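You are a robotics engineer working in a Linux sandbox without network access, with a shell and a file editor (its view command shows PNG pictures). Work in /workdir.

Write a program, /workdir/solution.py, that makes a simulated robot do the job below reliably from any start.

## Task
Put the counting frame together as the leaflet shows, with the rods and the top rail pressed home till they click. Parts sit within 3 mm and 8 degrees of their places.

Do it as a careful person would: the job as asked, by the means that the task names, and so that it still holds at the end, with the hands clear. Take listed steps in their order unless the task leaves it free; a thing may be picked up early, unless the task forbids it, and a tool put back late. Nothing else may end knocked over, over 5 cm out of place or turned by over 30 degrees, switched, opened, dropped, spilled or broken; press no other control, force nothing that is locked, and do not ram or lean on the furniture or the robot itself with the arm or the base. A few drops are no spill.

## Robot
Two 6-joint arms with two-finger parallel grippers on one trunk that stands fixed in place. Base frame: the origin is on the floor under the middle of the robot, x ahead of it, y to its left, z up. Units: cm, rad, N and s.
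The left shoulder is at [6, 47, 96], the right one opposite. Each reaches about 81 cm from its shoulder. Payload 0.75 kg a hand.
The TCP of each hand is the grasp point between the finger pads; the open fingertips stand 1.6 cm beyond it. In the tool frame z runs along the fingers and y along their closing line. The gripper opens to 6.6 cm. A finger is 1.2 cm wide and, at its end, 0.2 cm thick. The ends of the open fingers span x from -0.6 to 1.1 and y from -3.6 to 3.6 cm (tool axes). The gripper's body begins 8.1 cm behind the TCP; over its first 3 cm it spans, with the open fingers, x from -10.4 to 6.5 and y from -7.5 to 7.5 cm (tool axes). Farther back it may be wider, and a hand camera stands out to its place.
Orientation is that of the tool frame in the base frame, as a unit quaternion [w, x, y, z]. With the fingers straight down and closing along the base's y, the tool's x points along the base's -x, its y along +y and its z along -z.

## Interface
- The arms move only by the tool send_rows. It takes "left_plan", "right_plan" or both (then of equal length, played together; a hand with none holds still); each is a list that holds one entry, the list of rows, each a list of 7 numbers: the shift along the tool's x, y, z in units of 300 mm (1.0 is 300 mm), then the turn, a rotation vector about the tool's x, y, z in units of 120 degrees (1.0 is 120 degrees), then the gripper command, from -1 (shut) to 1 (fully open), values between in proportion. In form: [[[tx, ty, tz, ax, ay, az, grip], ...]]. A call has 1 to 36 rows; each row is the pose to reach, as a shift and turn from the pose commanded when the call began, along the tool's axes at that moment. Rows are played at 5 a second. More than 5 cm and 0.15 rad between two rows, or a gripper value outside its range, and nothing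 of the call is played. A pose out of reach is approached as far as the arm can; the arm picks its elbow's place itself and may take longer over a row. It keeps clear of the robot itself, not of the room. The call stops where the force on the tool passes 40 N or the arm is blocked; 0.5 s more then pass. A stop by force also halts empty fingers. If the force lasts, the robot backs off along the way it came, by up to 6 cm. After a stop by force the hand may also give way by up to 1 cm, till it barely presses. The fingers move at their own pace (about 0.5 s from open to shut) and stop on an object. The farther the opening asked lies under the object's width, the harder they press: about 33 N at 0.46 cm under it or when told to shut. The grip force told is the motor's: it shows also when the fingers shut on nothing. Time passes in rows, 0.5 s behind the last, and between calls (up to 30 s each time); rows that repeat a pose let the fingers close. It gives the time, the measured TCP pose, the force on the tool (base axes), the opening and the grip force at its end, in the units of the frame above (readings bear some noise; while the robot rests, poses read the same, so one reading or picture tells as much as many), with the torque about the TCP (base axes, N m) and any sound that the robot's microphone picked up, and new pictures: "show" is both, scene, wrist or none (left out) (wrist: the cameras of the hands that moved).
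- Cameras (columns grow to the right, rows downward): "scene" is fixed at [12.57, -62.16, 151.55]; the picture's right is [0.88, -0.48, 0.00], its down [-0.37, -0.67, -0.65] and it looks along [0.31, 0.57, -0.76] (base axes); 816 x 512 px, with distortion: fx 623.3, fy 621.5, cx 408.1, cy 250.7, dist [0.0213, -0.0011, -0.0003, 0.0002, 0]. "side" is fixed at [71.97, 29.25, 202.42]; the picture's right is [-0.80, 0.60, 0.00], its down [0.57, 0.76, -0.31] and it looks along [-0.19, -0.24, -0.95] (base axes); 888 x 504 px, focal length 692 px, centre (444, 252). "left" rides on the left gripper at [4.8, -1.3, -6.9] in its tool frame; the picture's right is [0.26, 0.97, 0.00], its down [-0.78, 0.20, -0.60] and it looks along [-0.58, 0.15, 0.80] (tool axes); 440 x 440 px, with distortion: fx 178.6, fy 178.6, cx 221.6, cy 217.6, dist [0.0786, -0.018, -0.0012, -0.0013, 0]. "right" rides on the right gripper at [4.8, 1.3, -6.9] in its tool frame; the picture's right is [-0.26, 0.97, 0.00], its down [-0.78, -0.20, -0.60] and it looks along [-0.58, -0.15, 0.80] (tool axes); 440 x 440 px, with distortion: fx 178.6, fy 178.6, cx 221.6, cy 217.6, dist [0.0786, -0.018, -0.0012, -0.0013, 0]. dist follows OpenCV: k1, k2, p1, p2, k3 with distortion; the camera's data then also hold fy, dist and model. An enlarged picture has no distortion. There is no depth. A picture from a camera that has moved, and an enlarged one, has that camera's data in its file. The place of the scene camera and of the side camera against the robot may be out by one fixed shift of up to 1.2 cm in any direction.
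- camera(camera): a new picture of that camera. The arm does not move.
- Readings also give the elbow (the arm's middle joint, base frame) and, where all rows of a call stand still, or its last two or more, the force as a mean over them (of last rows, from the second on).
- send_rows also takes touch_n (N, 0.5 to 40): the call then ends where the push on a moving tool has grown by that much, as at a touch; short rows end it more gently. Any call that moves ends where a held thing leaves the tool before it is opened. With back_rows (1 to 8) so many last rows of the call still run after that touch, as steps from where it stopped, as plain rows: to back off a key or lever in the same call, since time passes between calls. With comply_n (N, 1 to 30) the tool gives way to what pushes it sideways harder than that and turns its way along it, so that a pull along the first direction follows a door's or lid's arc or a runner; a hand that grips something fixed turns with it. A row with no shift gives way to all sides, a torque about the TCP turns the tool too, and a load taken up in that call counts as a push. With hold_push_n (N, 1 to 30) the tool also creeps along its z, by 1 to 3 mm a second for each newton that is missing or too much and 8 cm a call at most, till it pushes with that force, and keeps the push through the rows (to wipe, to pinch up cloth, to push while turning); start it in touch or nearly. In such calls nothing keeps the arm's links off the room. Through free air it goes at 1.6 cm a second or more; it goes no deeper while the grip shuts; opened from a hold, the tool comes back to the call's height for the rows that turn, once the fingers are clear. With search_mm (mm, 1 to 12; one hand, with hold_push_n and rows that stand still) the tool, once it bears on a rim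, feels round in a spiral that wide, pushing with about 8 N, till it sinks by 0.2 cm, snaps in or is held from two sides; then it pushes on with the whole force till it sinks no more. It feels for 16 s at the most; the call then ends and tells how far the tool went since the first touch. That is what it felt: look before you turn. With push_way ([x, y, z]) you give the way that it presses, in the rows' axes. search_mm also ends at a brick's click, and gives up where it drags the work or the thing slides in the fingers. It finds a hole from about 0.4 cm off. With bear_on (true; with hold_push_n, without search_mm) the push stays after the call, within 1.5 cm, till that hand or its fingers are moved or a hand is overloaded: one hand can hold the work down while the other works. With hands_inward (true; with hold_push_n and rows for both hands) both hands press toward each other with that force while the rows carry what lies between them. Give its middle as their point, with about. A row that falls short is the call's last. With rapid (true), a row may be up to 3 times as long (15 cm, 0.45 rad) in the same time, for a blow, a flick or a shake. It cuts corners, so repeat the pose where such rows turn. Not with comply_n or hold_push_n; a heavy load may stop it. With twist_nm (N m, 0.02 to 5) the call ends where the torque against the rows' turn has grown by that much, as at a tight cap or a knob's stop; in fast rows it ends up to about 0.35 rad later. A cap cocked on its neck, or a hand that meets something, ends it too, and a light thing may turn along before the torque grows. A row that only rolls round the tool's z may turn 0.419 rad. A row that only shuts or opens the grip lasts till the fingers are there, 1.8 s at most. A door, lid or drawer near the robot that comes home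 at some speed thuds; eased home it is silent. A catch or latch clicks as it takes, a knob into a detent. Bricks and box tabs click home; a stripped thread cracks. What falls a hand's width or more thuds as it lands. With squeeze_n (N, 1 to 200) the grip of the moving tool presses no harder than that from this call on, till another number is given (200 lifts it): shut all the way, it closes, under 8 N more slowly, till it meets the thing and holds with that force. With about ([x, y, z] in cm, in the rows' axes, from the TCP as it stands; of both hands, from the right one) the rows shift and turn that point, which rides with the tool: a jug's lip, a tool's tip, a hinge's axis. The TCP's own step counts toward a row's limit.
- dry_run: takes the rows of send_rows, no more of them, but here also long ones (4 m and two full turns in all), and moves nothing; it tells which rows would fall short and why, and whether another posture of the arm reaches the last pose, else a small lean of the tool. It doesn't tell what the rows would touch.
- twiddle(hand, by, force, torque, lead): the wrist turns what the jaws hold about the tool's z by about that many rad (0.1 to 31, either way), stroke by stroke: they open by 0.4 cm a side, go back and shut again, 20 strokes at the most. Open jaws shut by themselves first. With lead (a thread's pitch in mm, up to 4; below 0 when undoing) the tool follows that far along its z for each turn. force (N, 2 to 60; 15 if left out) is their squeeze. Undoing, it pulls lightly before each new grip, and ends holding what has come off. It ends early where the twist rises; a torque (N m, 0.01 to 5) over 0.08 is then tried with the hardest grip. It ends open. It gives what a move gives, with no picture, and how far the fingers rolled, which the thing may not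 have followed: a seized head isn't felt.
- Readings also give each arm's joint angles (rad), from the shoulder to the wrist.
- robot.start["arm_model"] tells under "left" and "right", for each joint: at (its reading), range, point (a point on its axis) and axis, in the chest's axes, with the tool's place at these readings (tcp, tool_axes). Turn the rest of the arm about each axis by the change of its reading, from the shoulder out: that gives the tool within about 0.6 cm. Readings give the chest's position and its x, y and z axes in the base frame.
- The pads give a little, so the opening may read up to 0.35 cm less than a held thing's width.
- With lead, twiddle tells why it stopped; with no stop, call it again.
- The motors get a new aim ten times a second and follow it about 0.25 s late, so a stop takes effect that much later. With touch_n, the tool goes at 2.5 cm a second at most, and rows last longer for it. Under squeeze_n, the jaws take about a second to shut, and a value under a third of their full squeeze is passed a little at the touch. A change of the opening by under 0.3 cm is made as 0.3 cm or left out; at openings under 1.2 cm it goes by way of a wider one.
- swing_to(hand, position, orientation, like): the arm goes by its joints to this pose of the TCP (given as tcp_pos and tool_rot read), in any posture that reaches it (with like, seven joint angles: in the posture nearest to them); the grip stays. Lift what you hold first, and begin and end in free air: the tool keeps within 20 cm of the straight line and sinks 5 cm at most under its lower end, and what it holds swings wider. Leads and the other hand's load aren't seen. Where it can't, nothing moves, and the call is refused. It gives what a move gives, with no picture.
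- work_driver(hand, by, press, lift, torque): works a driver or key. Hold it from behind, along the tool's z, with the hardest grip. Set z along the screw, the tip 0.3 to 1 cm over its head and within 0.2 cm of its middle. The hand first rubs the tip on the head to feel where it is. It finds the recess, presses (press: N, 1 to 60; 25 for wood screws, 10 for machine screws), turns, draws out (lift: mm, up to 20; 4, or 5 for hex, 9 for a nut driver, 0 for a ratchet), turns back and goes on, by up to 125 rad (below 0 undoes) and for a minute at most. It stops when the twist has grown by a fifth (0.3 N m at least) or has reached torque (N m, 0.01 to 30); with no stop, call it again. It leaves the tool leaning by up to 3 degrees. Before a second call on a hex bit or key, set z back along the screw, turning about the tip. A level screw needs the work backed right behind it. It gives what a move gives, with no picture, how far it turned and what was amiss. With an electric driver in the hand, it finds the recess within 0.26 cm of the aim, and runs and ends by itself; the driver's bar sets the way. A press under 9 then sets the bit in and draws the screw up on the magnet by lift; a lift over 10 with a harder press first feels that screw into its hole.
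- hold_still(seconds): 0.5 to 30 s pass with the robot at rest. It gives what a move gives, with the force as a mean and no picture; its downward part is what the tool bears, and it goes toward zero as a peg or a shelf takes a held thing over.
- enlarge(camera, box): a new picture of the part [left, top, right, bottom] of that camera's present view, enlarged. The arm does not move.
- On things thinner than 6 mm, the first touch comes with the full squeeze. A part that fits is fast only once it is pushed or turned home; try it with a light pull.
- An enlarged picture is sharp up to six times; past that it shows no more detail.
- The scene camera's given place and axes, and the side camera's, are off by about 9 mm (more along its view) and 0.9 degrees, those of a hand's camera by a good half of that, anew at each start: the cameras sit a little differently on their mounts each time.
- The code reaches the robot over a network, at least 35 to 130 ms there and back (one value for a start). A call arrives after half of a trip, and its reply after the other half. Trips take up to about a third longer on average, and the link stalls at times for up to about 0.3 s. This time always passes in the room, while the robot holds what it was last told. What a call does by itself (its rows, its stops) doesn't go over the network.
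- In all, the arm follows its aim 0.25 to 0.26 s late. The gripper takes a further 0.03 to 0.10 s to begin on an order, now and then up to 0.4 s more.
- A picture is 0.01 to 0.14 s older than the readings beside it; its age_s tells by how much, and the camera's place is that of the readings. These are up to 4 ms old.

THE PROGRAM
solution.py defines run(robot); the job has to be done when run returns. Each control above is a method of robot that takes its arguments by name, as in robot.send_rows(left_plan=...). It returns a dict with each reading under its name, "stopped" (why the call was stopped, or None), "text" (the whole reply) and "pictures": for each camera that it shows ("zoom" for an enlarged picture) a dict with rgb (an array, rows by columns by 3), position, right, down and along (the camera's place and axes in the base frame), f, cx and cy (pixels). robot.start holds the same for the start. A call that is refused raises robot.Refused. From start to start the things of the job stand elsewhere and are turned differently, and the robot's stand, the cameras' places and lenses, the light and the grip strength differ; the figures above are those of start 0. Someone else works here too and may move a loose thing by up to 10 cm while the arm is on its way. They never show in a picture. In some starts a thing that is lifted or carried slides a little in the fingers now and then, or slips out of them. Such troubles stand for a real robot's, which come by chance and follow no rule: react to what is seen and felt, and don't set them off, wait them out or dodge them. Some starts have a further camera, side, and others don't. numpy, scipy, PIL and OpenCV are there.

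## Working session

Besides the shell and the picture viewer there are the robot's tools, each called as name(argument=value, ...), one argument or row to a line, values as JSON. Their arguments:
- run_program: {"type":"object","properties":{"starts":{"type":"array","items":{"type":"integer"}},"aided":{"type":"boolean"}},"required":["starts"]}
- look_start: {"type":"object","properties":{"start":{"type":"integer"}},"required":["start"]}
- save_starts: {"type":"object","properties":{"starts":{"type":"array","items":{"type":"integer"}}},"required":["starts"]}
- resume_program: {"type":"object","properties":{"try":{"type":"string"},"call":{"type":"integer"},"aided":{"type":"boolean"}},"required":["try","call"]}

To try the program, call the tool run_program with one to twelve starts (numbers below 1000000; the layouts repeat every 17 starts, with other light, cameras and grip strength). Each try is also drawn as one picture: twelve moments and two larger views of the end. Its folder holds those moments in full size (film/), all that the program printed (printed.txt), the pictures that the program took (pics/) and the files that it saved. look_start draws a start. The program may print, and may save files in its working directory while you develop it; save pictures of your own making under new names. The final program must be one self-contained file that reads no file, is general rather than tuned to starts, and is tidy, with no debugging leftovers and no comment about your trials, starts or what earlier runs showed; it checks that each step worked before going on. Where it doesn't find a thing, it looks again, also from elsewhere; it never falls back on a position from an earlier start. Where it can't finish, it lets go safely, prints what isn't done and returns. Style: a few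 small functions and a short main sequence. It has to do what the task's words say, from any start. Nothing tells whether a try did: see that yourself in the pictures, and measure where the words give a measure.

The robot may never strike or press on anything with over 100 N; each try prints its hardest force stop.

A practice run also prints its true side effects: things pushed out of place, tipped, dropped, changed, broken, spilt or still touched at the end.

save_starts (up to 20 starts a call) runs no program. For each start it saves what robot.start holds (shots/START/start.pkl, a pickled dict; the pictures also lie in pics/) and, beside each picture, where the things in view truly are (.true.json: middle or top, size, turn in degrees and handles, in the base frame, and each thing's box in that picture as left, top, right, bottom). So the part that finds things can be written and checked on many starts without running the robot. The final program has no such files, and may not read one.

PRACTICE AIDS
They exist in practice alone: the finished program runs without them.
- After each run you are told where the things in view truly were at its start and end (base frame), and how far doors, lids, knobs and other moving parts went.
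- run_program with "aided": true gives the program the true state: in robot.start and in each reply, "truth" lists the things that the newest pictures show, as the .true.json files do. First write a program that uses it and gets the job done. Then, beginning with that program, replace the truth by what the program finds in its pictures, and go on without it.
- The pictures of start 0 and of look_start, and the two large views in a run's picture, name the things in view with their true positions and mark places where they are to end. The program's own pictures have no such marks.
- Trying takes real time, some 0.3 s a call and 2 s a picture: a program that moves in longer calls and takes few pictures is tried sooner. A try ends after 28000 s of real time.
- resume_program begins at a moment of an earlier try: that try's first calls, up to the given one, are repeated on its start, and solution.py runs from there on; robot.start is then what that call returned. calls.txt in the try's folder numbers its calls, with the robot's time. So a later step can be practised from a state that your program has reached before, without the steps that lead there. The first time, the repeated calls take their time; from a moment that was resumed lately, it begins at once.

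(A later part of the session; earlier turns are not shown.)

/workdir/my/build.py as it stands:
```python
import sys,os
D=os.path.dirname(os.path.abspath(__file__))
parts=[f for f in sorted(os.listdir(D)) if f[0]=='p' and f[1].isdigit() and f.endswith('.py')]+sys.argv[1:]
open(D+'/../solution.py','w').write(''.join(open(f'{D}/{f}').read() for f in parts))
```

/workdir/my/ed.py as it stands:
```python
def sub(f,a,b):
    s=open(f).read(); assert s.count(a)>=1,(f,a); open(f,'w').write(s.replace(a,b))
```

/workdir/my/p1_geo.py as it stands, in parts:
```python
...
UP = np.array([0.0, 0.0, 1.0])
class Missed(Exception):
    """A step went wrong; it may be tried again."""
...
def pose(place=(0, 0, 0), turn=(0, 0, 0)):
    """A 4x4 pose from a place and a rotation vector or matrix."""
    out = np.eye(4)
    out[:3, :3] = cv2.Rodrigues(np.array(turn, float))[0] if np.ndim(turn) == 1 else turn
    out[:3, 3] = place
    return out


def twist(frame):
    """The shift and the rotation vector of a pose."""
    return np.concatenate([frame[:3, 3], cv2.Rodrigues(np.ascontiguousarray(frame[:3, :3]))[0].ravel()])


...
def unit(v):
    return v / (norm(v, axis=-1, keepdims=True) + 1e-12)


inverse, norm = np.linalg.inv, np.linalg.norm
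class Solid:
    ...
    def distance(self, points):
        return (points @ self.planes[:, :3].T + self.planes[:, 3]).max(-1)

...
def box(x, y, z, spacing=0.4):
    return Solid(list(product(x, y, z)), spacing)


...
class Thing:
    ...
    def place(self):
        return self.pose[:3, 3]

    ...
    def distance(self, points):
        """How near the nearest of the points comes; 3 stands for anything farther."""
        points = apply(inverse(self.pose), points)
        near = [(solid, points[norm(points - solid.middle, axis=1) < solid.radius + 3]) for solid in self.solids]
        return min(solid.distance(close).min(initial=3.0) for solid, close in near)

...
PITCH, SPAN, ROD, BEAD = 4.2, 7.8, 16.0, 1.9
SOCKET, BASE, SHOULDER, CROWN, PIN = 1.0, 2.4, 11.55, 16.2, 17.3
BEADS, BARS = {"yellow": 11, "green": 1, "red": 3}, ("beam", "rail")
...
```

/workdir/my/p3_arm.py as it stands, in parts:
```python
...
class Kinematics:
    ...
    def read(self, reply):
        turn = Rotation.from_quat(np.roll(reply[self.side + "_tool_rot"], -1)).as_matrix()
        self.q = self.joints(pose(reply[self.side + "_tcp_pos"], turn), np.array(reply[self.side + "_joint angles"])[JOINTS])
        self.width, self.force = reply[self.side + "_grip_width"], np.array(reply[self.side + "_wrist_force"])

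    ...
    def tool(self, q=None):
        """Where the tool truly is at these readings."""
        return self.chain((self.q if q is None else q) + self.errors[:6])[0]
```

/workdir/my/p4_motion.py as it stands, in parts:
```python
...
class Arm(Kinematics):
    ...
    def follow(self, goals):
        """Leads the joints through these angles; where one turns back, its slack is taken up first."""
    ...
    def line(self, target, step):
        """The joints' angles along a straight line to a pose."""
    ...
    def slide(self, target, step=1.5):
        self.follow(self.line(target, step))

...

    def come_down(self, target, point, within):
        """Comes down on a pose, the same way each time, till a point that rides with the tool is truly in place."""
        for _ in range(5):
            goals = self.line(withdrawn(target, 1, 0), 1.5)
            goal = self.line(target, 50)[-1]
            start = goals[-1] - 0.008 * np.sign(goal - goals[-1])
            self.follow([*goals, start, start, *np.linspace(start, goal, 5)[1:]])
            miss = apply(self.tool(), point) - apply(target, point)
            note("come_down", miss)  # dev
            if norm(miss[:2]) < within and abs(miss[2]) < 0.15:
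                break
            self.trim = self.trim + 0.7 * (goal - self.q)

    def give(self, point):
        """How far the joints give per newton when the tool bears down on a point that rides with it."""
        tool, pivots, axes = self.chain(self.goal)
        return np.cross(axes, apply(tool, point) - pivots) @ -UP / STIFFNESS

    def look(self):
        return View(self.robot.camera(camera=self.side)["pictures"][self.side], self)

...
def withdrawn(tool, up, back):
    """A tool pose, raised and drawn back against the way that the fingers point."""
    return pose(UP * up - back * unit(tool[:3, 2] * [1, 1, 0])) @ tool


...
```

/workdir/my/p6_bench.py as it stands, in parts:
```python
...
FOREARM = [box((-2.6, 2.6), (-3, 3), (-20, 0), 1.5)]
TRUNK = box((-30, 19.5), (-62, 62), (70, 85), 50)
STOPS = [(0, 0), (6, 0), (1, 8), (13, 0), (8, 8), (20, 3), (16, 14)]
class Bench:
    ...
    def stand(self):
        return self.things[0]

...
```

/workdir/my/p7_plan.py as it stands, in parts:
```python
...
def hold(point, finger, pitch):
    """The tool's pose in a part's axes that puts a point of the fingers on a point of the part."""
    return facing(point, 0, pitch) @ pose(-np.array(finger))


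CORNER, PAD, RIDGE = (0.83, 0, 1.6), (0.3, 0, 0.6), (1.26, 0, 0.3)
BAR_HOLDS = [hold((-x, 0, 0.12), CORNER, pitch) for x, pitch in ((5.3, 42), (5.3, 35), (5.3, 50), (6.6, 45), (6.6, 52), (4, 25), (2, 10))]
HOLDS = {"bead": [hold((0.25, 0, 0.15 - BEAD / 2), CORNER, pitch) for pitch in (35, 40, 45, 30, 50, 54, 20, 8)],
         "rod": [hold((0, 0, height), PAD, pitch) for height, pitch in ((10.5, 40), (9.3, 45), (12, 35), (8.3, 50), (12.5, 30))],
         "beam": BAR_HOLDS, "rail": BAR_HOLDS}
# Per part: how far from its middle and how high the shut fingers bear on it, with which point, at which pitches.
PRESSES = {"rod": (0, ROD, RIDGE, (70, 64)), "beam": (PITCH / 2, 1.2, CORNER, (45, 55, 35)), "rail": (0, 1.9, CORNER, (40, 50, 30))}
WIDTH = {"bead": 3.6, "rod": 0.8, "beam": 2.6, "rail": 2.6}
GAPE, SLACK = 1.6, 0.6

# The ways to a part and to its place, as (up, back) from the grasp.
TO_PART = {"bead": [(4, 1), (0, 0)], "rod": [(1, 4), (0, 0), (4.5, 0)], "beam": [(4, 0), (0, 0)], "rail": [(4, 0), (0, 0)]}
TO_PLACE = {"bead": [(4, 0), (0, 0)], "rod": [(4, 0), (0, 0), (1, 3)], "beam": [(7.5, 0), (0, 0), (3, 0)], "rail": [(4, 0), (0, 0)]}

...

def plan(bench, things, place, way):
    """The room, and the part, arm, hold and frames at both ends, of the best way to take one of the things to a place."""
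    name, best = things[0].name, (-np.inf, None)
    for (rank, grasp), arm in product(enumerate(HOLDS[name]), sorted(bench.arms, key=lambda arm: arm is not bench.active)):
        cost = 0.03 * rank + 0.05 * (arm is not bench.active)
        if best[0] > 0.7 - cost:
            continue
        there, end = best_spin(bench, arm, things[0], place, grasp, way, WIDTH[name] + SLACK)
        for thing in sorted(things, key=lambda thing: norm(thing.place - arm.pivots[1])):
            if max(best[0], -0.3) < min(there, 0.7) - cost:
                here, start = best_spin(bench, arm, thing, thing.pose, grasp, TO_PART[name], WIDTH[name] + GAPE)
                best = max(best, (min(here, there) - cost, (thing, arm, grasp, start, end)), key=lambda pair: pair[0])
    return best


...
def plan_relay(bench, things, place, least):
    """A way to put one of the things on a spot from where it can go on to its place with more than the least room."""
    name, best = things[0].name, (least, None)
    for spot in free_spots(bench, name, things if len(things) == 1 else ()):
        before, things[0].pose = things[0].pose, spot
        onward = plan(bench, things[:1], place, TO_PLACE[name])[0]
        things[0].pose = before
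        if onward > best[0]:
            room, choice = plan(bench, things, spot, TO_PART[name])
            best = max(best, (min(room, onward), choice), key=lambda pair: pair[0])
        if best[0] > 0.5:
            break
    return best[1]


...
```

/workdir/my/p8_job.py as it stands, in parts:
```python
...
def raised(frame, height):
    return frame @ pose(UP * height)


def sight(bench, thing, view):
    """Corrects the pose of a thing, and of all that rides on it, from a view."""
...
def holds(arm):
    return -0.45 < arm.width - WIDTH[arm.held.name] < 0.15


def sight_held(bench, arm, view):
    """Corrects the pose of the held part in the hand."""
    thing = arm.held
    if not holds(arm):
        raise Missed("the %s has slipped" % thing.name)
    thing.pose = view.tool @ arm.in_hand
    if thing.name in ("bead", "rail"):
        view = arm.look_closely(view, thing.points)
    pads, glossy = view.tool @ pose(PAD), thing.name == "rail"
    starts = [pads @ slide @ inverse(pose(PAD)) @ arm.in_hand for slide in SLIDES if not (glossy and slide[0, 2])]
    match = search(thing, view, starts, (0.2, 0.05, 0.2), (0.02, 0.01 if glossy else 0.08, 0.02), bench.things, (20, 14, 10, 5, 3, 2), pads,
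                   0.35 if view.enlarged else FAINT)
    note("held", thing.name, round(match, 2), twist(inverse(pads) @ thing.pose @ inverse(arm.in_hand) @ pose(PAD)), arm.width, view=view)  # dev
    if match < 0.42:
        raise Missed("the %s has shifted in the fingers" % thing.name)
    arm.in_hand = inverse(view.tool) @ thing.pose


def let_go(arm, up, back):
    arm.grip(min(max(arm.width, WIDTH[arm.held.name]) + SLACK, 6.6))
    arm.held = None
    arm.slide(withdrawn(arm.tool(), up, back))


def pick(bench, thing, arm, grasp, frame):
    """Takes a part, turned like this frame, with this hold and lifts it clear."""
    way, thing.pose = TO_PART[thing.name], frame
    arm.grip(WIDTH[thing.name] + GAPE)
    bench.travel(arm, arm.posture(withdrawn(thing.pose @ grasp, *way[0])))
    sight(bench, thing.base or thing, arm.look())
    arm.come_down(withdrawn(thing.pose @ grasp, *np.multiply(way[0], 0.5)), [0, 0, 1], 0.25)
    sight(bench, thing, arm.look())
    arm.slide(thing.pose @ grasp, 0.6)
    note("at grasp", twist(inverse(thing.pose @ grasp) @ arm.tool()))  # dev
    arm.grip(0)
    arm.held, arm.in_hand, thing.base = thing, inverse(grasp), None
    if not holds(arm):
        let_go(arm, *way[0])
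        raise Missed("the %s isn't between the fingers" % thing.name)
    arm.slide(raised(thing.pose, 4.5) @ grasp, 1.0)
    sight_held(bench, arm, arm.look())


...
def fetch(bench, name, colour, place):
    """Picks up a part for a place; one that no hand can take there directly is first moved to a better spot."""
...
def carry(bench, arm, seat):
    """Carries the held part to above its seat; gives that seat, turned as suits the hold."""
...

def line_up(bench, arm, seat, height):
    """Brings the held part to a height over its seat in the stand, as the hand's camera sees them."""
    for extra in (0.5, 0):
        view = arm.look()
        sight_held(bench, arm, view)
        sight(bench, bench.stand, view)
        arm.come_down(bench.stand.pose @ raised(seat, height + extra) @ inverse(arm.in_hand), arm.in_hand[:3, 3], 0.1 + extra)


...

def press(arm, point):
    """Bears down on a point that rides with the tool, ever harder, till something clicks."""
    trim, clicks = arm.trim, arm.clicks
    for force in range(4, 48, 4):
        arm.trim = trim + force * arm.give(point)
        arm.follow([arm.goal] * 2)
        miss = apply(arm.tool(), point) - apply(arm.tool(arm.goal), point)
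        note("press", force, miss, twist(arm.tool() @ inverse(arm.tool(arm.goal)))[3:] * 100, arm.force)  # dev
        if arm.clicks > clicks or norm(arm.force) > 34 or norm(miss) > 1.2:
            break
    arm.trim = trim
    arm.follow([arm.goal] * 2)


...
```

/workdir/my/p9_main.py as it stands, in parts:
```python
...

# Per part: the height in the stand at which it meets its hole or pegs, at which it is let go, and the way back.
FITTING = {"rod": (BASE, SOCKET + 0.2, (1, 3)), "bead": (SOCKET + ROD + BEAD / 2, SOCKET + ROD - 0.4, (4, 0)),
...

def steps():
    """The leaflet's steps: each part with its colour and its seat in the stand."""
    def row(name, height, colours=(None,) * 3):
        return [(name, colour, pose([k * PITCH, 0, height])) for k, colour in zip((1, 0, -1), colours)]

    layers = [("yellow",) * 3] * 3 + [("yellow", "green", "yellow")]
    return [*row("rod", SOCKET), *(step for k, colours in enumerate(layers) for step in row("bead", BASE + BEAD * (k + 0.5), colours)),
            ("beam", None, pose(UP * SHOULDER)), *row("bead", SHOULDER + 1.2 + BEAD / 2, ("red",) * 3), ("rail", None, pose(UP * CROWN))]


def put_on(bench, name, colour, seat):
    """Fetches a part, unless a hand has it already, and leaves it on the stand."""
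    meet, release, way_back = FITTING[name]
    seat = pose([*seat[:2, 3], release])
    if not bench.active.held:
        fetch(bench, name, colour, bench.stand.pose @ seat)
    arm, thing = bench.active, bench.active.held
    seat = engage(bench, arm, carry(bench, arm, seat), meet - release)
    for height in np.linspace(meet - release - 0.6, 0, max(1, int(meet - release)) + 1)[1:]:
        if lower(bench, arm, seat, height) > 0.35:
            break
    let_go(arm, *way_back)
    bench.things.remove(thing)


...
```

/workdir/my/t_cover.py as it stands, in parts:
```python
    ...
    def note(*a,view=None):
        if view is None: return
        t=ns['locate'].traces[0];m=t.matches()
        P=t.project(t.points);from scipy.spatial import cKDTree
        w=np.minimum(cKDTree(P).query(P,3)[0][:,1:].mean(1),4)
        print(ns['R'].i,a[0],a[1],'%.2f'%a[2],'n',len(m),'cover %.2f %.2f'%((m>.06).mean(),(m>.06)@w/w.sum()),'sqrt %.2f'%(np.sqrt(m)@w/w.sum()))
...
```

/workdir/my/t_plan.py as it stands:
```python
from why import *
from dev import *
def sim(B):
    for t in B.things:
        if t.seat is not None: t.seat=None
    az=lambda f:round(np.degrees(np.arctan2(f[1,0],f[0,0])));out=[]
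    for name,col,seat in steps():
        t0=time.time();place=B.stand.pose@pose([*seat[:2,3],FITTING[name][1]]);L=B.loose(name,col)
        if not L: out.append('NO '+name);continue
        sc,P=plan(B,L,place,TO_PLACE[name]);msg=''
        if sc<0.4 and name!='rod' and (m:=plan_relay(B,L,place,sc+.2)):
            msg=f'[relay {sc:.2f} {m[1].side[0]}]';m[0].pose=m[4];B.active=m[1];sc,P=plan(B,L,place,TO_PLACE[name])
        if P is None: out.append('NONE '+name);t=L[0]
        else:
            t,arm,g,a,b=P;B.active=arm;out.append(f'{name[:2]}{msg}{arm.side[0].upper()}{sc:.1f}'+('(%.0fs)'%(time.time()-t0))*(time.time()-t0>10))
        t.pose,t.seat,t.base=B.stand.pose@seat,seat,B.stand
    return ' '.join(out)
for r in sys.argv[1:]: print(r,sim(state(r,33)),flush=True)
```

View /workdir/my/m.png

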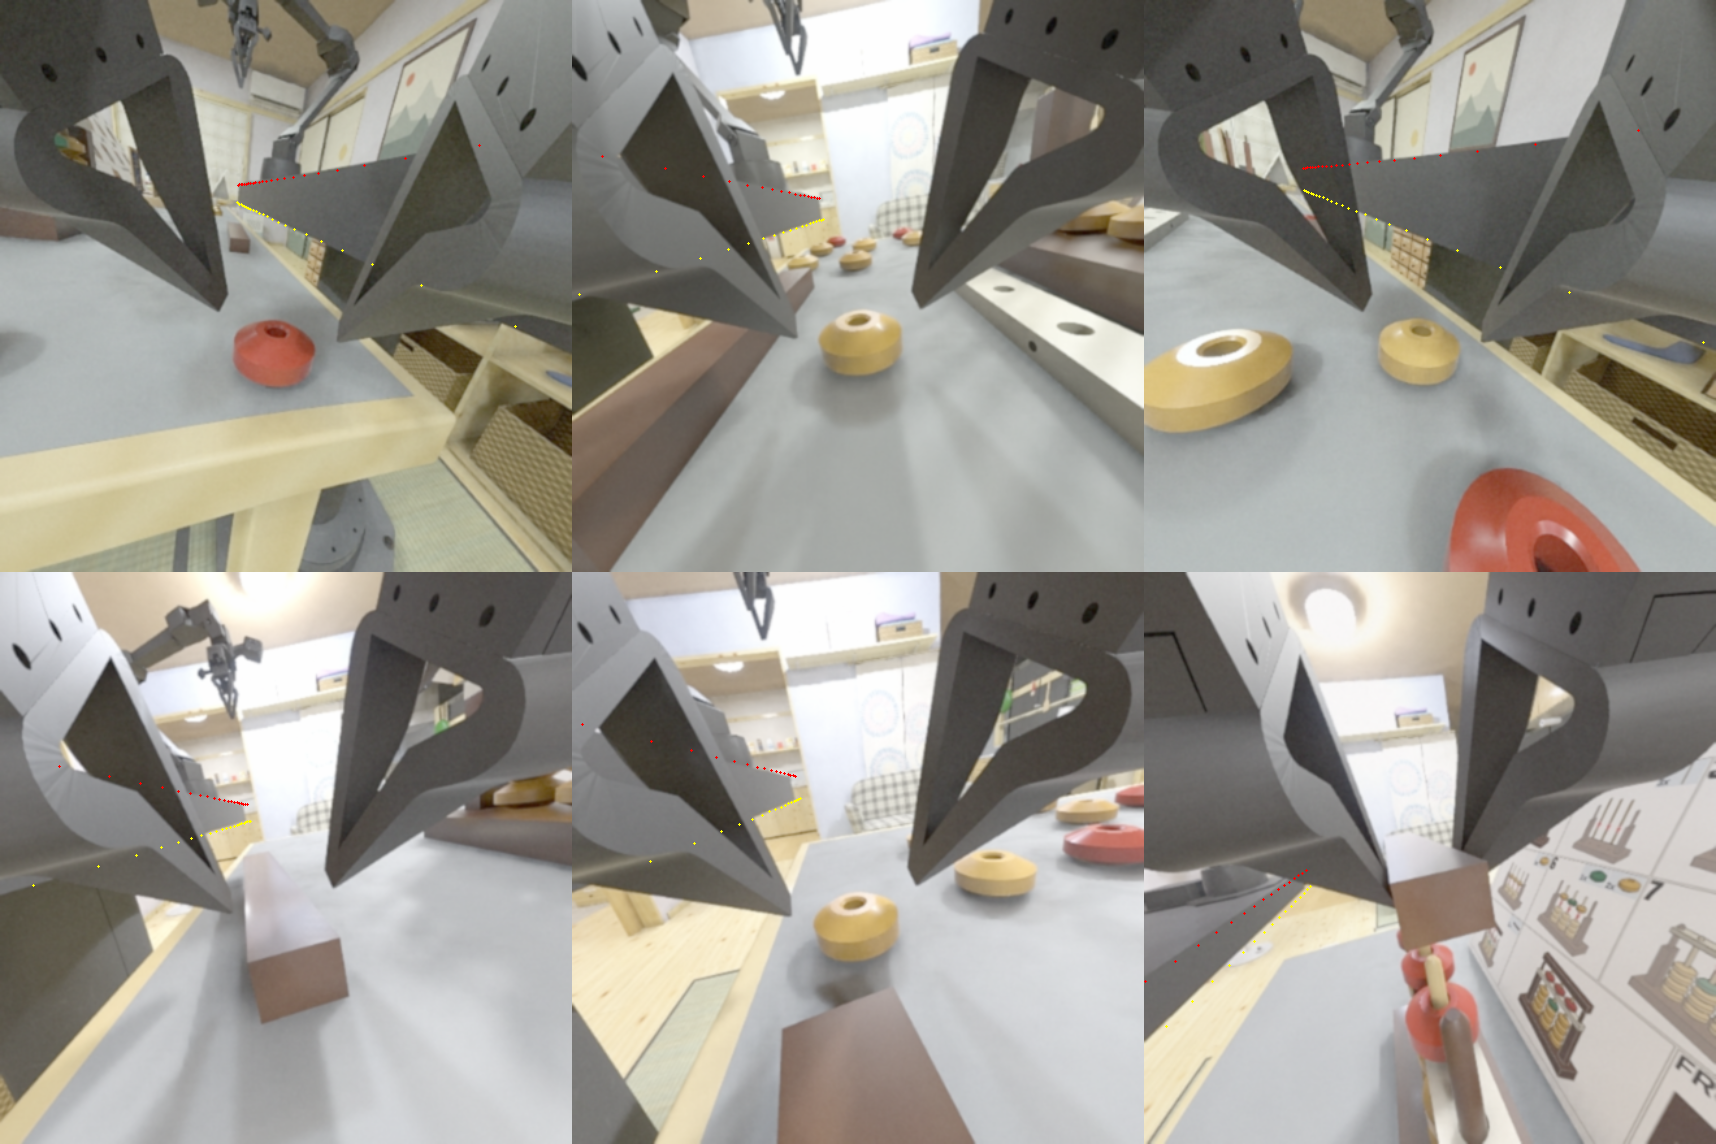

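```bash
cd /workdir/my; python - <<'E'
from ed import sub
sub('p6_bench.py','TRUNK = box((-30, 19.5), (-62, 62), (70, 85), 50)','TRUNK = box((-30, 18.4), (-62, 62), (76.8, 83.4), 50)')
sub('p7_plan.py','''         "beam": BAR_HOLDS, "rail": BAR_HOLDS}
''','''         "beam": BAR_HOLDS, "rail": BAR_HOLDS}
# With these the hand leans aside, to draw a bar away from what stands beside it.
LEANING = [pose([0, 0, 0.12 + 2.3 * abs(lean)], [lean, 0, 0]) @ hold((-3, 0, 0), CORNER, pitch)
           for lean in (0.2, -0.2, 0.28, -0.28) for pitch in (20, 4)]
''')
sub('p7_plan.py','def plan(bench, things, place, way):','def plan(bench, things, place, way, more=()):')
sub('p7_plan.py','product(enumerate(HOLDS[name]), sorted','product(enumerate([*HOLDS[name], *more]), sorted')
sub('p7_plan.py','cost = 0.03 * rank + 0.05','cost = 0.03 * min(rank, 7 + rank / 8) + 0.05')
sub('p7_plan.py','room, choice = plan(bench, things, spot, TO_PART[name])','room, choice = plan(bench, things, spot, TO_PART[name], LEANING * (name in BARS))')
sub('p8_job.py','    return -0.45 < arm.width - WIDTH[arm.held.name] < 0.15','    return -0.6 < arm.width - WIDTH[arm.held.name] < (0.6 if arm.held.name in BARS else 0.15)')
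sub('p8_job.py','''        raise Missed("the %s has shifted in the fingers" % thing.name)
''','''        raise Missed("the %s has shifted in the fingers" % thing.name)
    if thing.name == "rod":  # The picture tells the direction of its tip, but not the distance.
        ray, shift = unit(thing.place - view.eye), thing.place - starts[0][:3, 3]
        thing.pose = pose(shift - ray * (shift @ ray)) @ starts[0]
''')
sub('p8_job.py','''    arm.held, arm.in_hand, thing.base = thing, inverse(grasp), None
''','''    miss = twist(inverse(arm.tool()) @ thing.pose @ grasp) * [1, 0, 1, 0, 1, 0]
    arm.held, arm.in_hand, thing.base = thing, pose(miss[:3], miss[3:]) @ inverse(grasp), None
''')
sub('p4_motion.py','''    def come_down(self, target, point, within):
        """Comes down on a pose, the same way each time, till a point that rides with the tool is truly in place."""
        for _ in range(5):
            goals = self.line(withdrawn(target, 1, 0), 1.5)
''','''    def come_down(self, target, point, within, way=UP):
        """Comes down on a pose, the same way each time, till a point that rides with the tool is truly in place."""
        for _ in range(5):
            goals = self.line(pose(way) @ target, 1.5)
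''')
s=open('p8_job.py').read()
a=s.index('def line_up(');b=s.index('def press(')
s=s[:a]+'''def line_up(bench, arm, mouth, way):
    """Brings the held part to just short of a pose in the stand, as the hand's camera sees them."""
    for height, within in ((0.9, 0.6), (0.4, 0.1)):
        view = arm.look()
        sight_held(bench, arm, view)
        sight(bench, bench.stand, view)
        frame = bench.stand.pose @ mouth @ pose(way * height)
        arm.come_down(frame @ inverse(arm.in_hand), arm.in_hand[:3, 3], within, frame[:3, :3] @ way)


def lower(bench, arm, frame, push=0):
    """Lowers the held part to a pose in the stand, with a push if it drags; gives by how much it stays above."""
    target, trim = bench.stand.pose @ frame, arm.trim
    arm.slide(target @ inverse(arm.in_hand), 0.3)
    note("lowered", arm.held.name, frame[2, 3], twist(inverse(target) @ arm.tool() @ arm.in_hand), arm.force)  # dev
    if push and 0.25 < (inverse(target) @ arm.tool() @ arm.in_hand)[2, 3] < 0.55:
        for arm.trim in (trim + push * arm.give(arm.in_hand[:3, 3]), trim):
            arm.follow([arm.goal] * 2)
            note("  pushed", twist(inverse(target) @ arm.tool() @ arm.in_hand), arm.force)  # dev
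    return (inverse(target) @ arm.tool() @ arm.in_hand)[2, 3]


def engage(bench, arm, mouth):
    """Starts the held part on its pegs, or in its hole along the line of sight; gives the aim that worked."""
    name, eye = arm.held.name, (inverse(arm.in_hand) @ arm.mount)[:3, 3]
    way = eye / eye[2] if name == "rod" else UP
    for offset in ((0, 0), (-0.17, 0), (0.17, 0), (0, 0.17), (0, -0.17), (-0.3, 0)):
        aim = mouth @ pose([*offset, 0])
        line_up(bench, arm, aim, way)
        if name == "rod":
            entered = lower(bench, arm, aim @ pose(-0.4 * way)) < 0.75 and lower(bench, arm, raised(aim, -1.2)) < 0.55
        else:
            entered = lower(bench, arm, raised(aim, -0.6), 4 if name in BARS else 6) < 0.28
        if entered:
            return aim
        note("BLOCKED", offset)  # dev
        arm.slide(withdrawn(arm.tool(), 2.5, 0))
    raise Missed("the %s doesn't go on" % name)


'''+s[b:]
open('p8_job.py','w').write(s)
s=open('p9_main.py').read()
a=s.index('# Per part: the height');b=s.index('def steps')
s=s[:a]+'''# Per part: the height in the stand at which it meets its hole or pegs, how far below it is led on, and the way back.
FITTING = {"rod": (BASE, [], (1, 3)), "bead": (SOCKET + ROD + BEAD / 2, [1.35], (4, 0)),
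           "beam": (PIN, [1.6, 2.6, 3.6, 4.6, 5.65], (7, 0)), "rail": (PIN, [0.9], (4, 0))}


'''+s[b:]
a=s.index('    meet, release, way_back');b=s.index('    let_go(arm, *way_back)')
s=s[:a]+'''    meet, depths, way_back = FITTING[name]
    mouth = pose([*seat[:2, 3], meet])
    if not bench.active.held:
        fetch(bench, name, colour, bench.stand.pose @ mouth)
    arm, thing = bench.active, bench.active.held
    mouth = engage(bench, arm, carry(bench, arm, mouth))
    for depth in depths:
        if lower(bench, arm, raised(mouth, -depth)) > 0.35:
            break
'''+s[b:]
open('p9_main.py','w').write(s)
sub('p7_plan.py','''TO_PLACE = {"bead": [(4, 0), (0, 0)], "rod": [(4, 0), (0, 0), (1, 3)], "beam": [(7.5, 0), (0, 0), (3, 0)], "rail": [(4, 0), (0, 0)]}''',
'''TO_PLACE = {"bead": [(2.65, 0), (-1.35, 0)], "rod": [(2.8, 0.6), (-1.2, 0), (-0.2, 3)],
            "beam": [(1.85, 0), (-5.65, 0), (-2.65, 0)], "rail": [(3.1, 0), (-0.9, 0)]}''')
sub('p7_plan.py','# The ways to a part and to its place, as (up, back) from the grasp.','# The ways to a part and to where it meets its hole or pegs, as (up, back) from the grasp.')
sub('t_plan.py','FITTING[name][1]','FITTING[name][0]')
E
grep -n "seat" p8_job.py | head -20; (time python t_plan.py 019_start8 019_start1) 2>&1 | tail
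```

```text
118:def carry(bench, arm, seat):
119:    """Carries the held part to above its seat; gives that seat, turned as suits the hold."""
121:    room, end = best_spin(bench, arm, arm.held, bench.stand.pose @ seat, inverse(arm.in_hand), TO_PLACE[name], WIDTH[name] + SLACK)
197:def look_for(bench, name, colour, seat):
198:    """Looks at a seat from in front and then from the sides; gives the part if it is there, or stuck above it."""
199:    arm, stand, thing = bench.active, bench.stand, part(name, bench.stand.pose @ seat, colour)
200:    bench.things = [other for other in bench.things if other.seat is not seat] + [thing]
201:    thing.seat = seat
202:    heights, play, tilt = (np.arange(0, PIN - seat[2, 3] - 0.5, 0.8), 0.4, 0.05) if name in BARS else ([0], 0.2, 0)
204:        goal = arm.posture(withdrawn(facing(apply(stand.pose @ seat, thing.solids[0].middle), azimuth, 39), 9.5, 10))
211:        starts = [stand.pose @ raised(seat, height) for height in heights]
213:        note("INSPECT", name, match, twist(inverse(stand.pose @ seat) @ thing.pose), view=view)  # dev
replay: end
019_start8 roR1.0 roR1.0 roR0.6 beR1.0 beR0.8 beR0.9 beR0.9 beR1.0 beR0.7 beL0.8 beL1.0 beL0.9 beL1.0 beR0.9 beL0.9 be[relay 0.24 r]R0.6 beR0.9 beL0.8 beL0.9 ra[relay -1.12 l]L0.9
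replay: end
019_start1 roR1.0 roR1.0 roR0.6 beR1.0 beR0.9 beR0.9 beR1.0 beR1.0 beR0.6 beL0.9 beL0.7 beL0.5 beL1.0 beR0.9 beL0.5 beL0.7 beL1.0 beL0.7 beR0.8 raR0.9

real	1m4.316s
user	1m14.356s
sys	0m0.650s
```

```bash
cd /workdir/my; sed -i 's/def carry(bench, arm, seat):/def carry(bench, arm, mouth):/; s/Carries the held part to above its seat; gives that seat, turned as suits the hold./Carries the held part to above a pose in the stand; gives that pose, turned as suits the hold./; s/arm.held, bench.stand.pose @ seat, inverse(arm.in_hand), TO_PLACE/arm.held, bench.stand.pose @ mouth, inverse(arm.in_hand), TO_PLACE/' p8_job.py; python build.py rec.py
cat > summ.py <<'E'
import sys,glob,re
for d in sorted(glob.glob('/workdir/runs/'+sys.argv[1]+'*'),key=lambda d:int(re.findall(r'start(\d+)',d)[0])):
    L=open(d+'/log.txt').read().split('\n');out=[];name=''
    for i,l in enumerate(L):
        w=l.split()
        if len(w)<2: continue
        if w[1]=='lowered': name=w[2]
        if w[1]=='BLOCKED': out.append(w[0]+'B:'+name)
        if w[1] in('MISSED','STOP','REFUSED') or 'Error' in l: out.append('\n    '+l[:150])
        if w[1:3]==['plan','press']: pass
    sn=[next((x.split()[2] for x in L[i:i+2] if ' press ' in x),'-') for i,l in enumerate(L) if 'snap' in l]
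    last=[l for l in L if 'INSPECT' in l][-1:] 
    print(d.split('/')[-1],'snaps',','.join(sn),'presses',sum('plan press' in l for l in L),'relays',sum('RELAY' in l for l in L),*last,*out)
E
```

```text
(no output)
```

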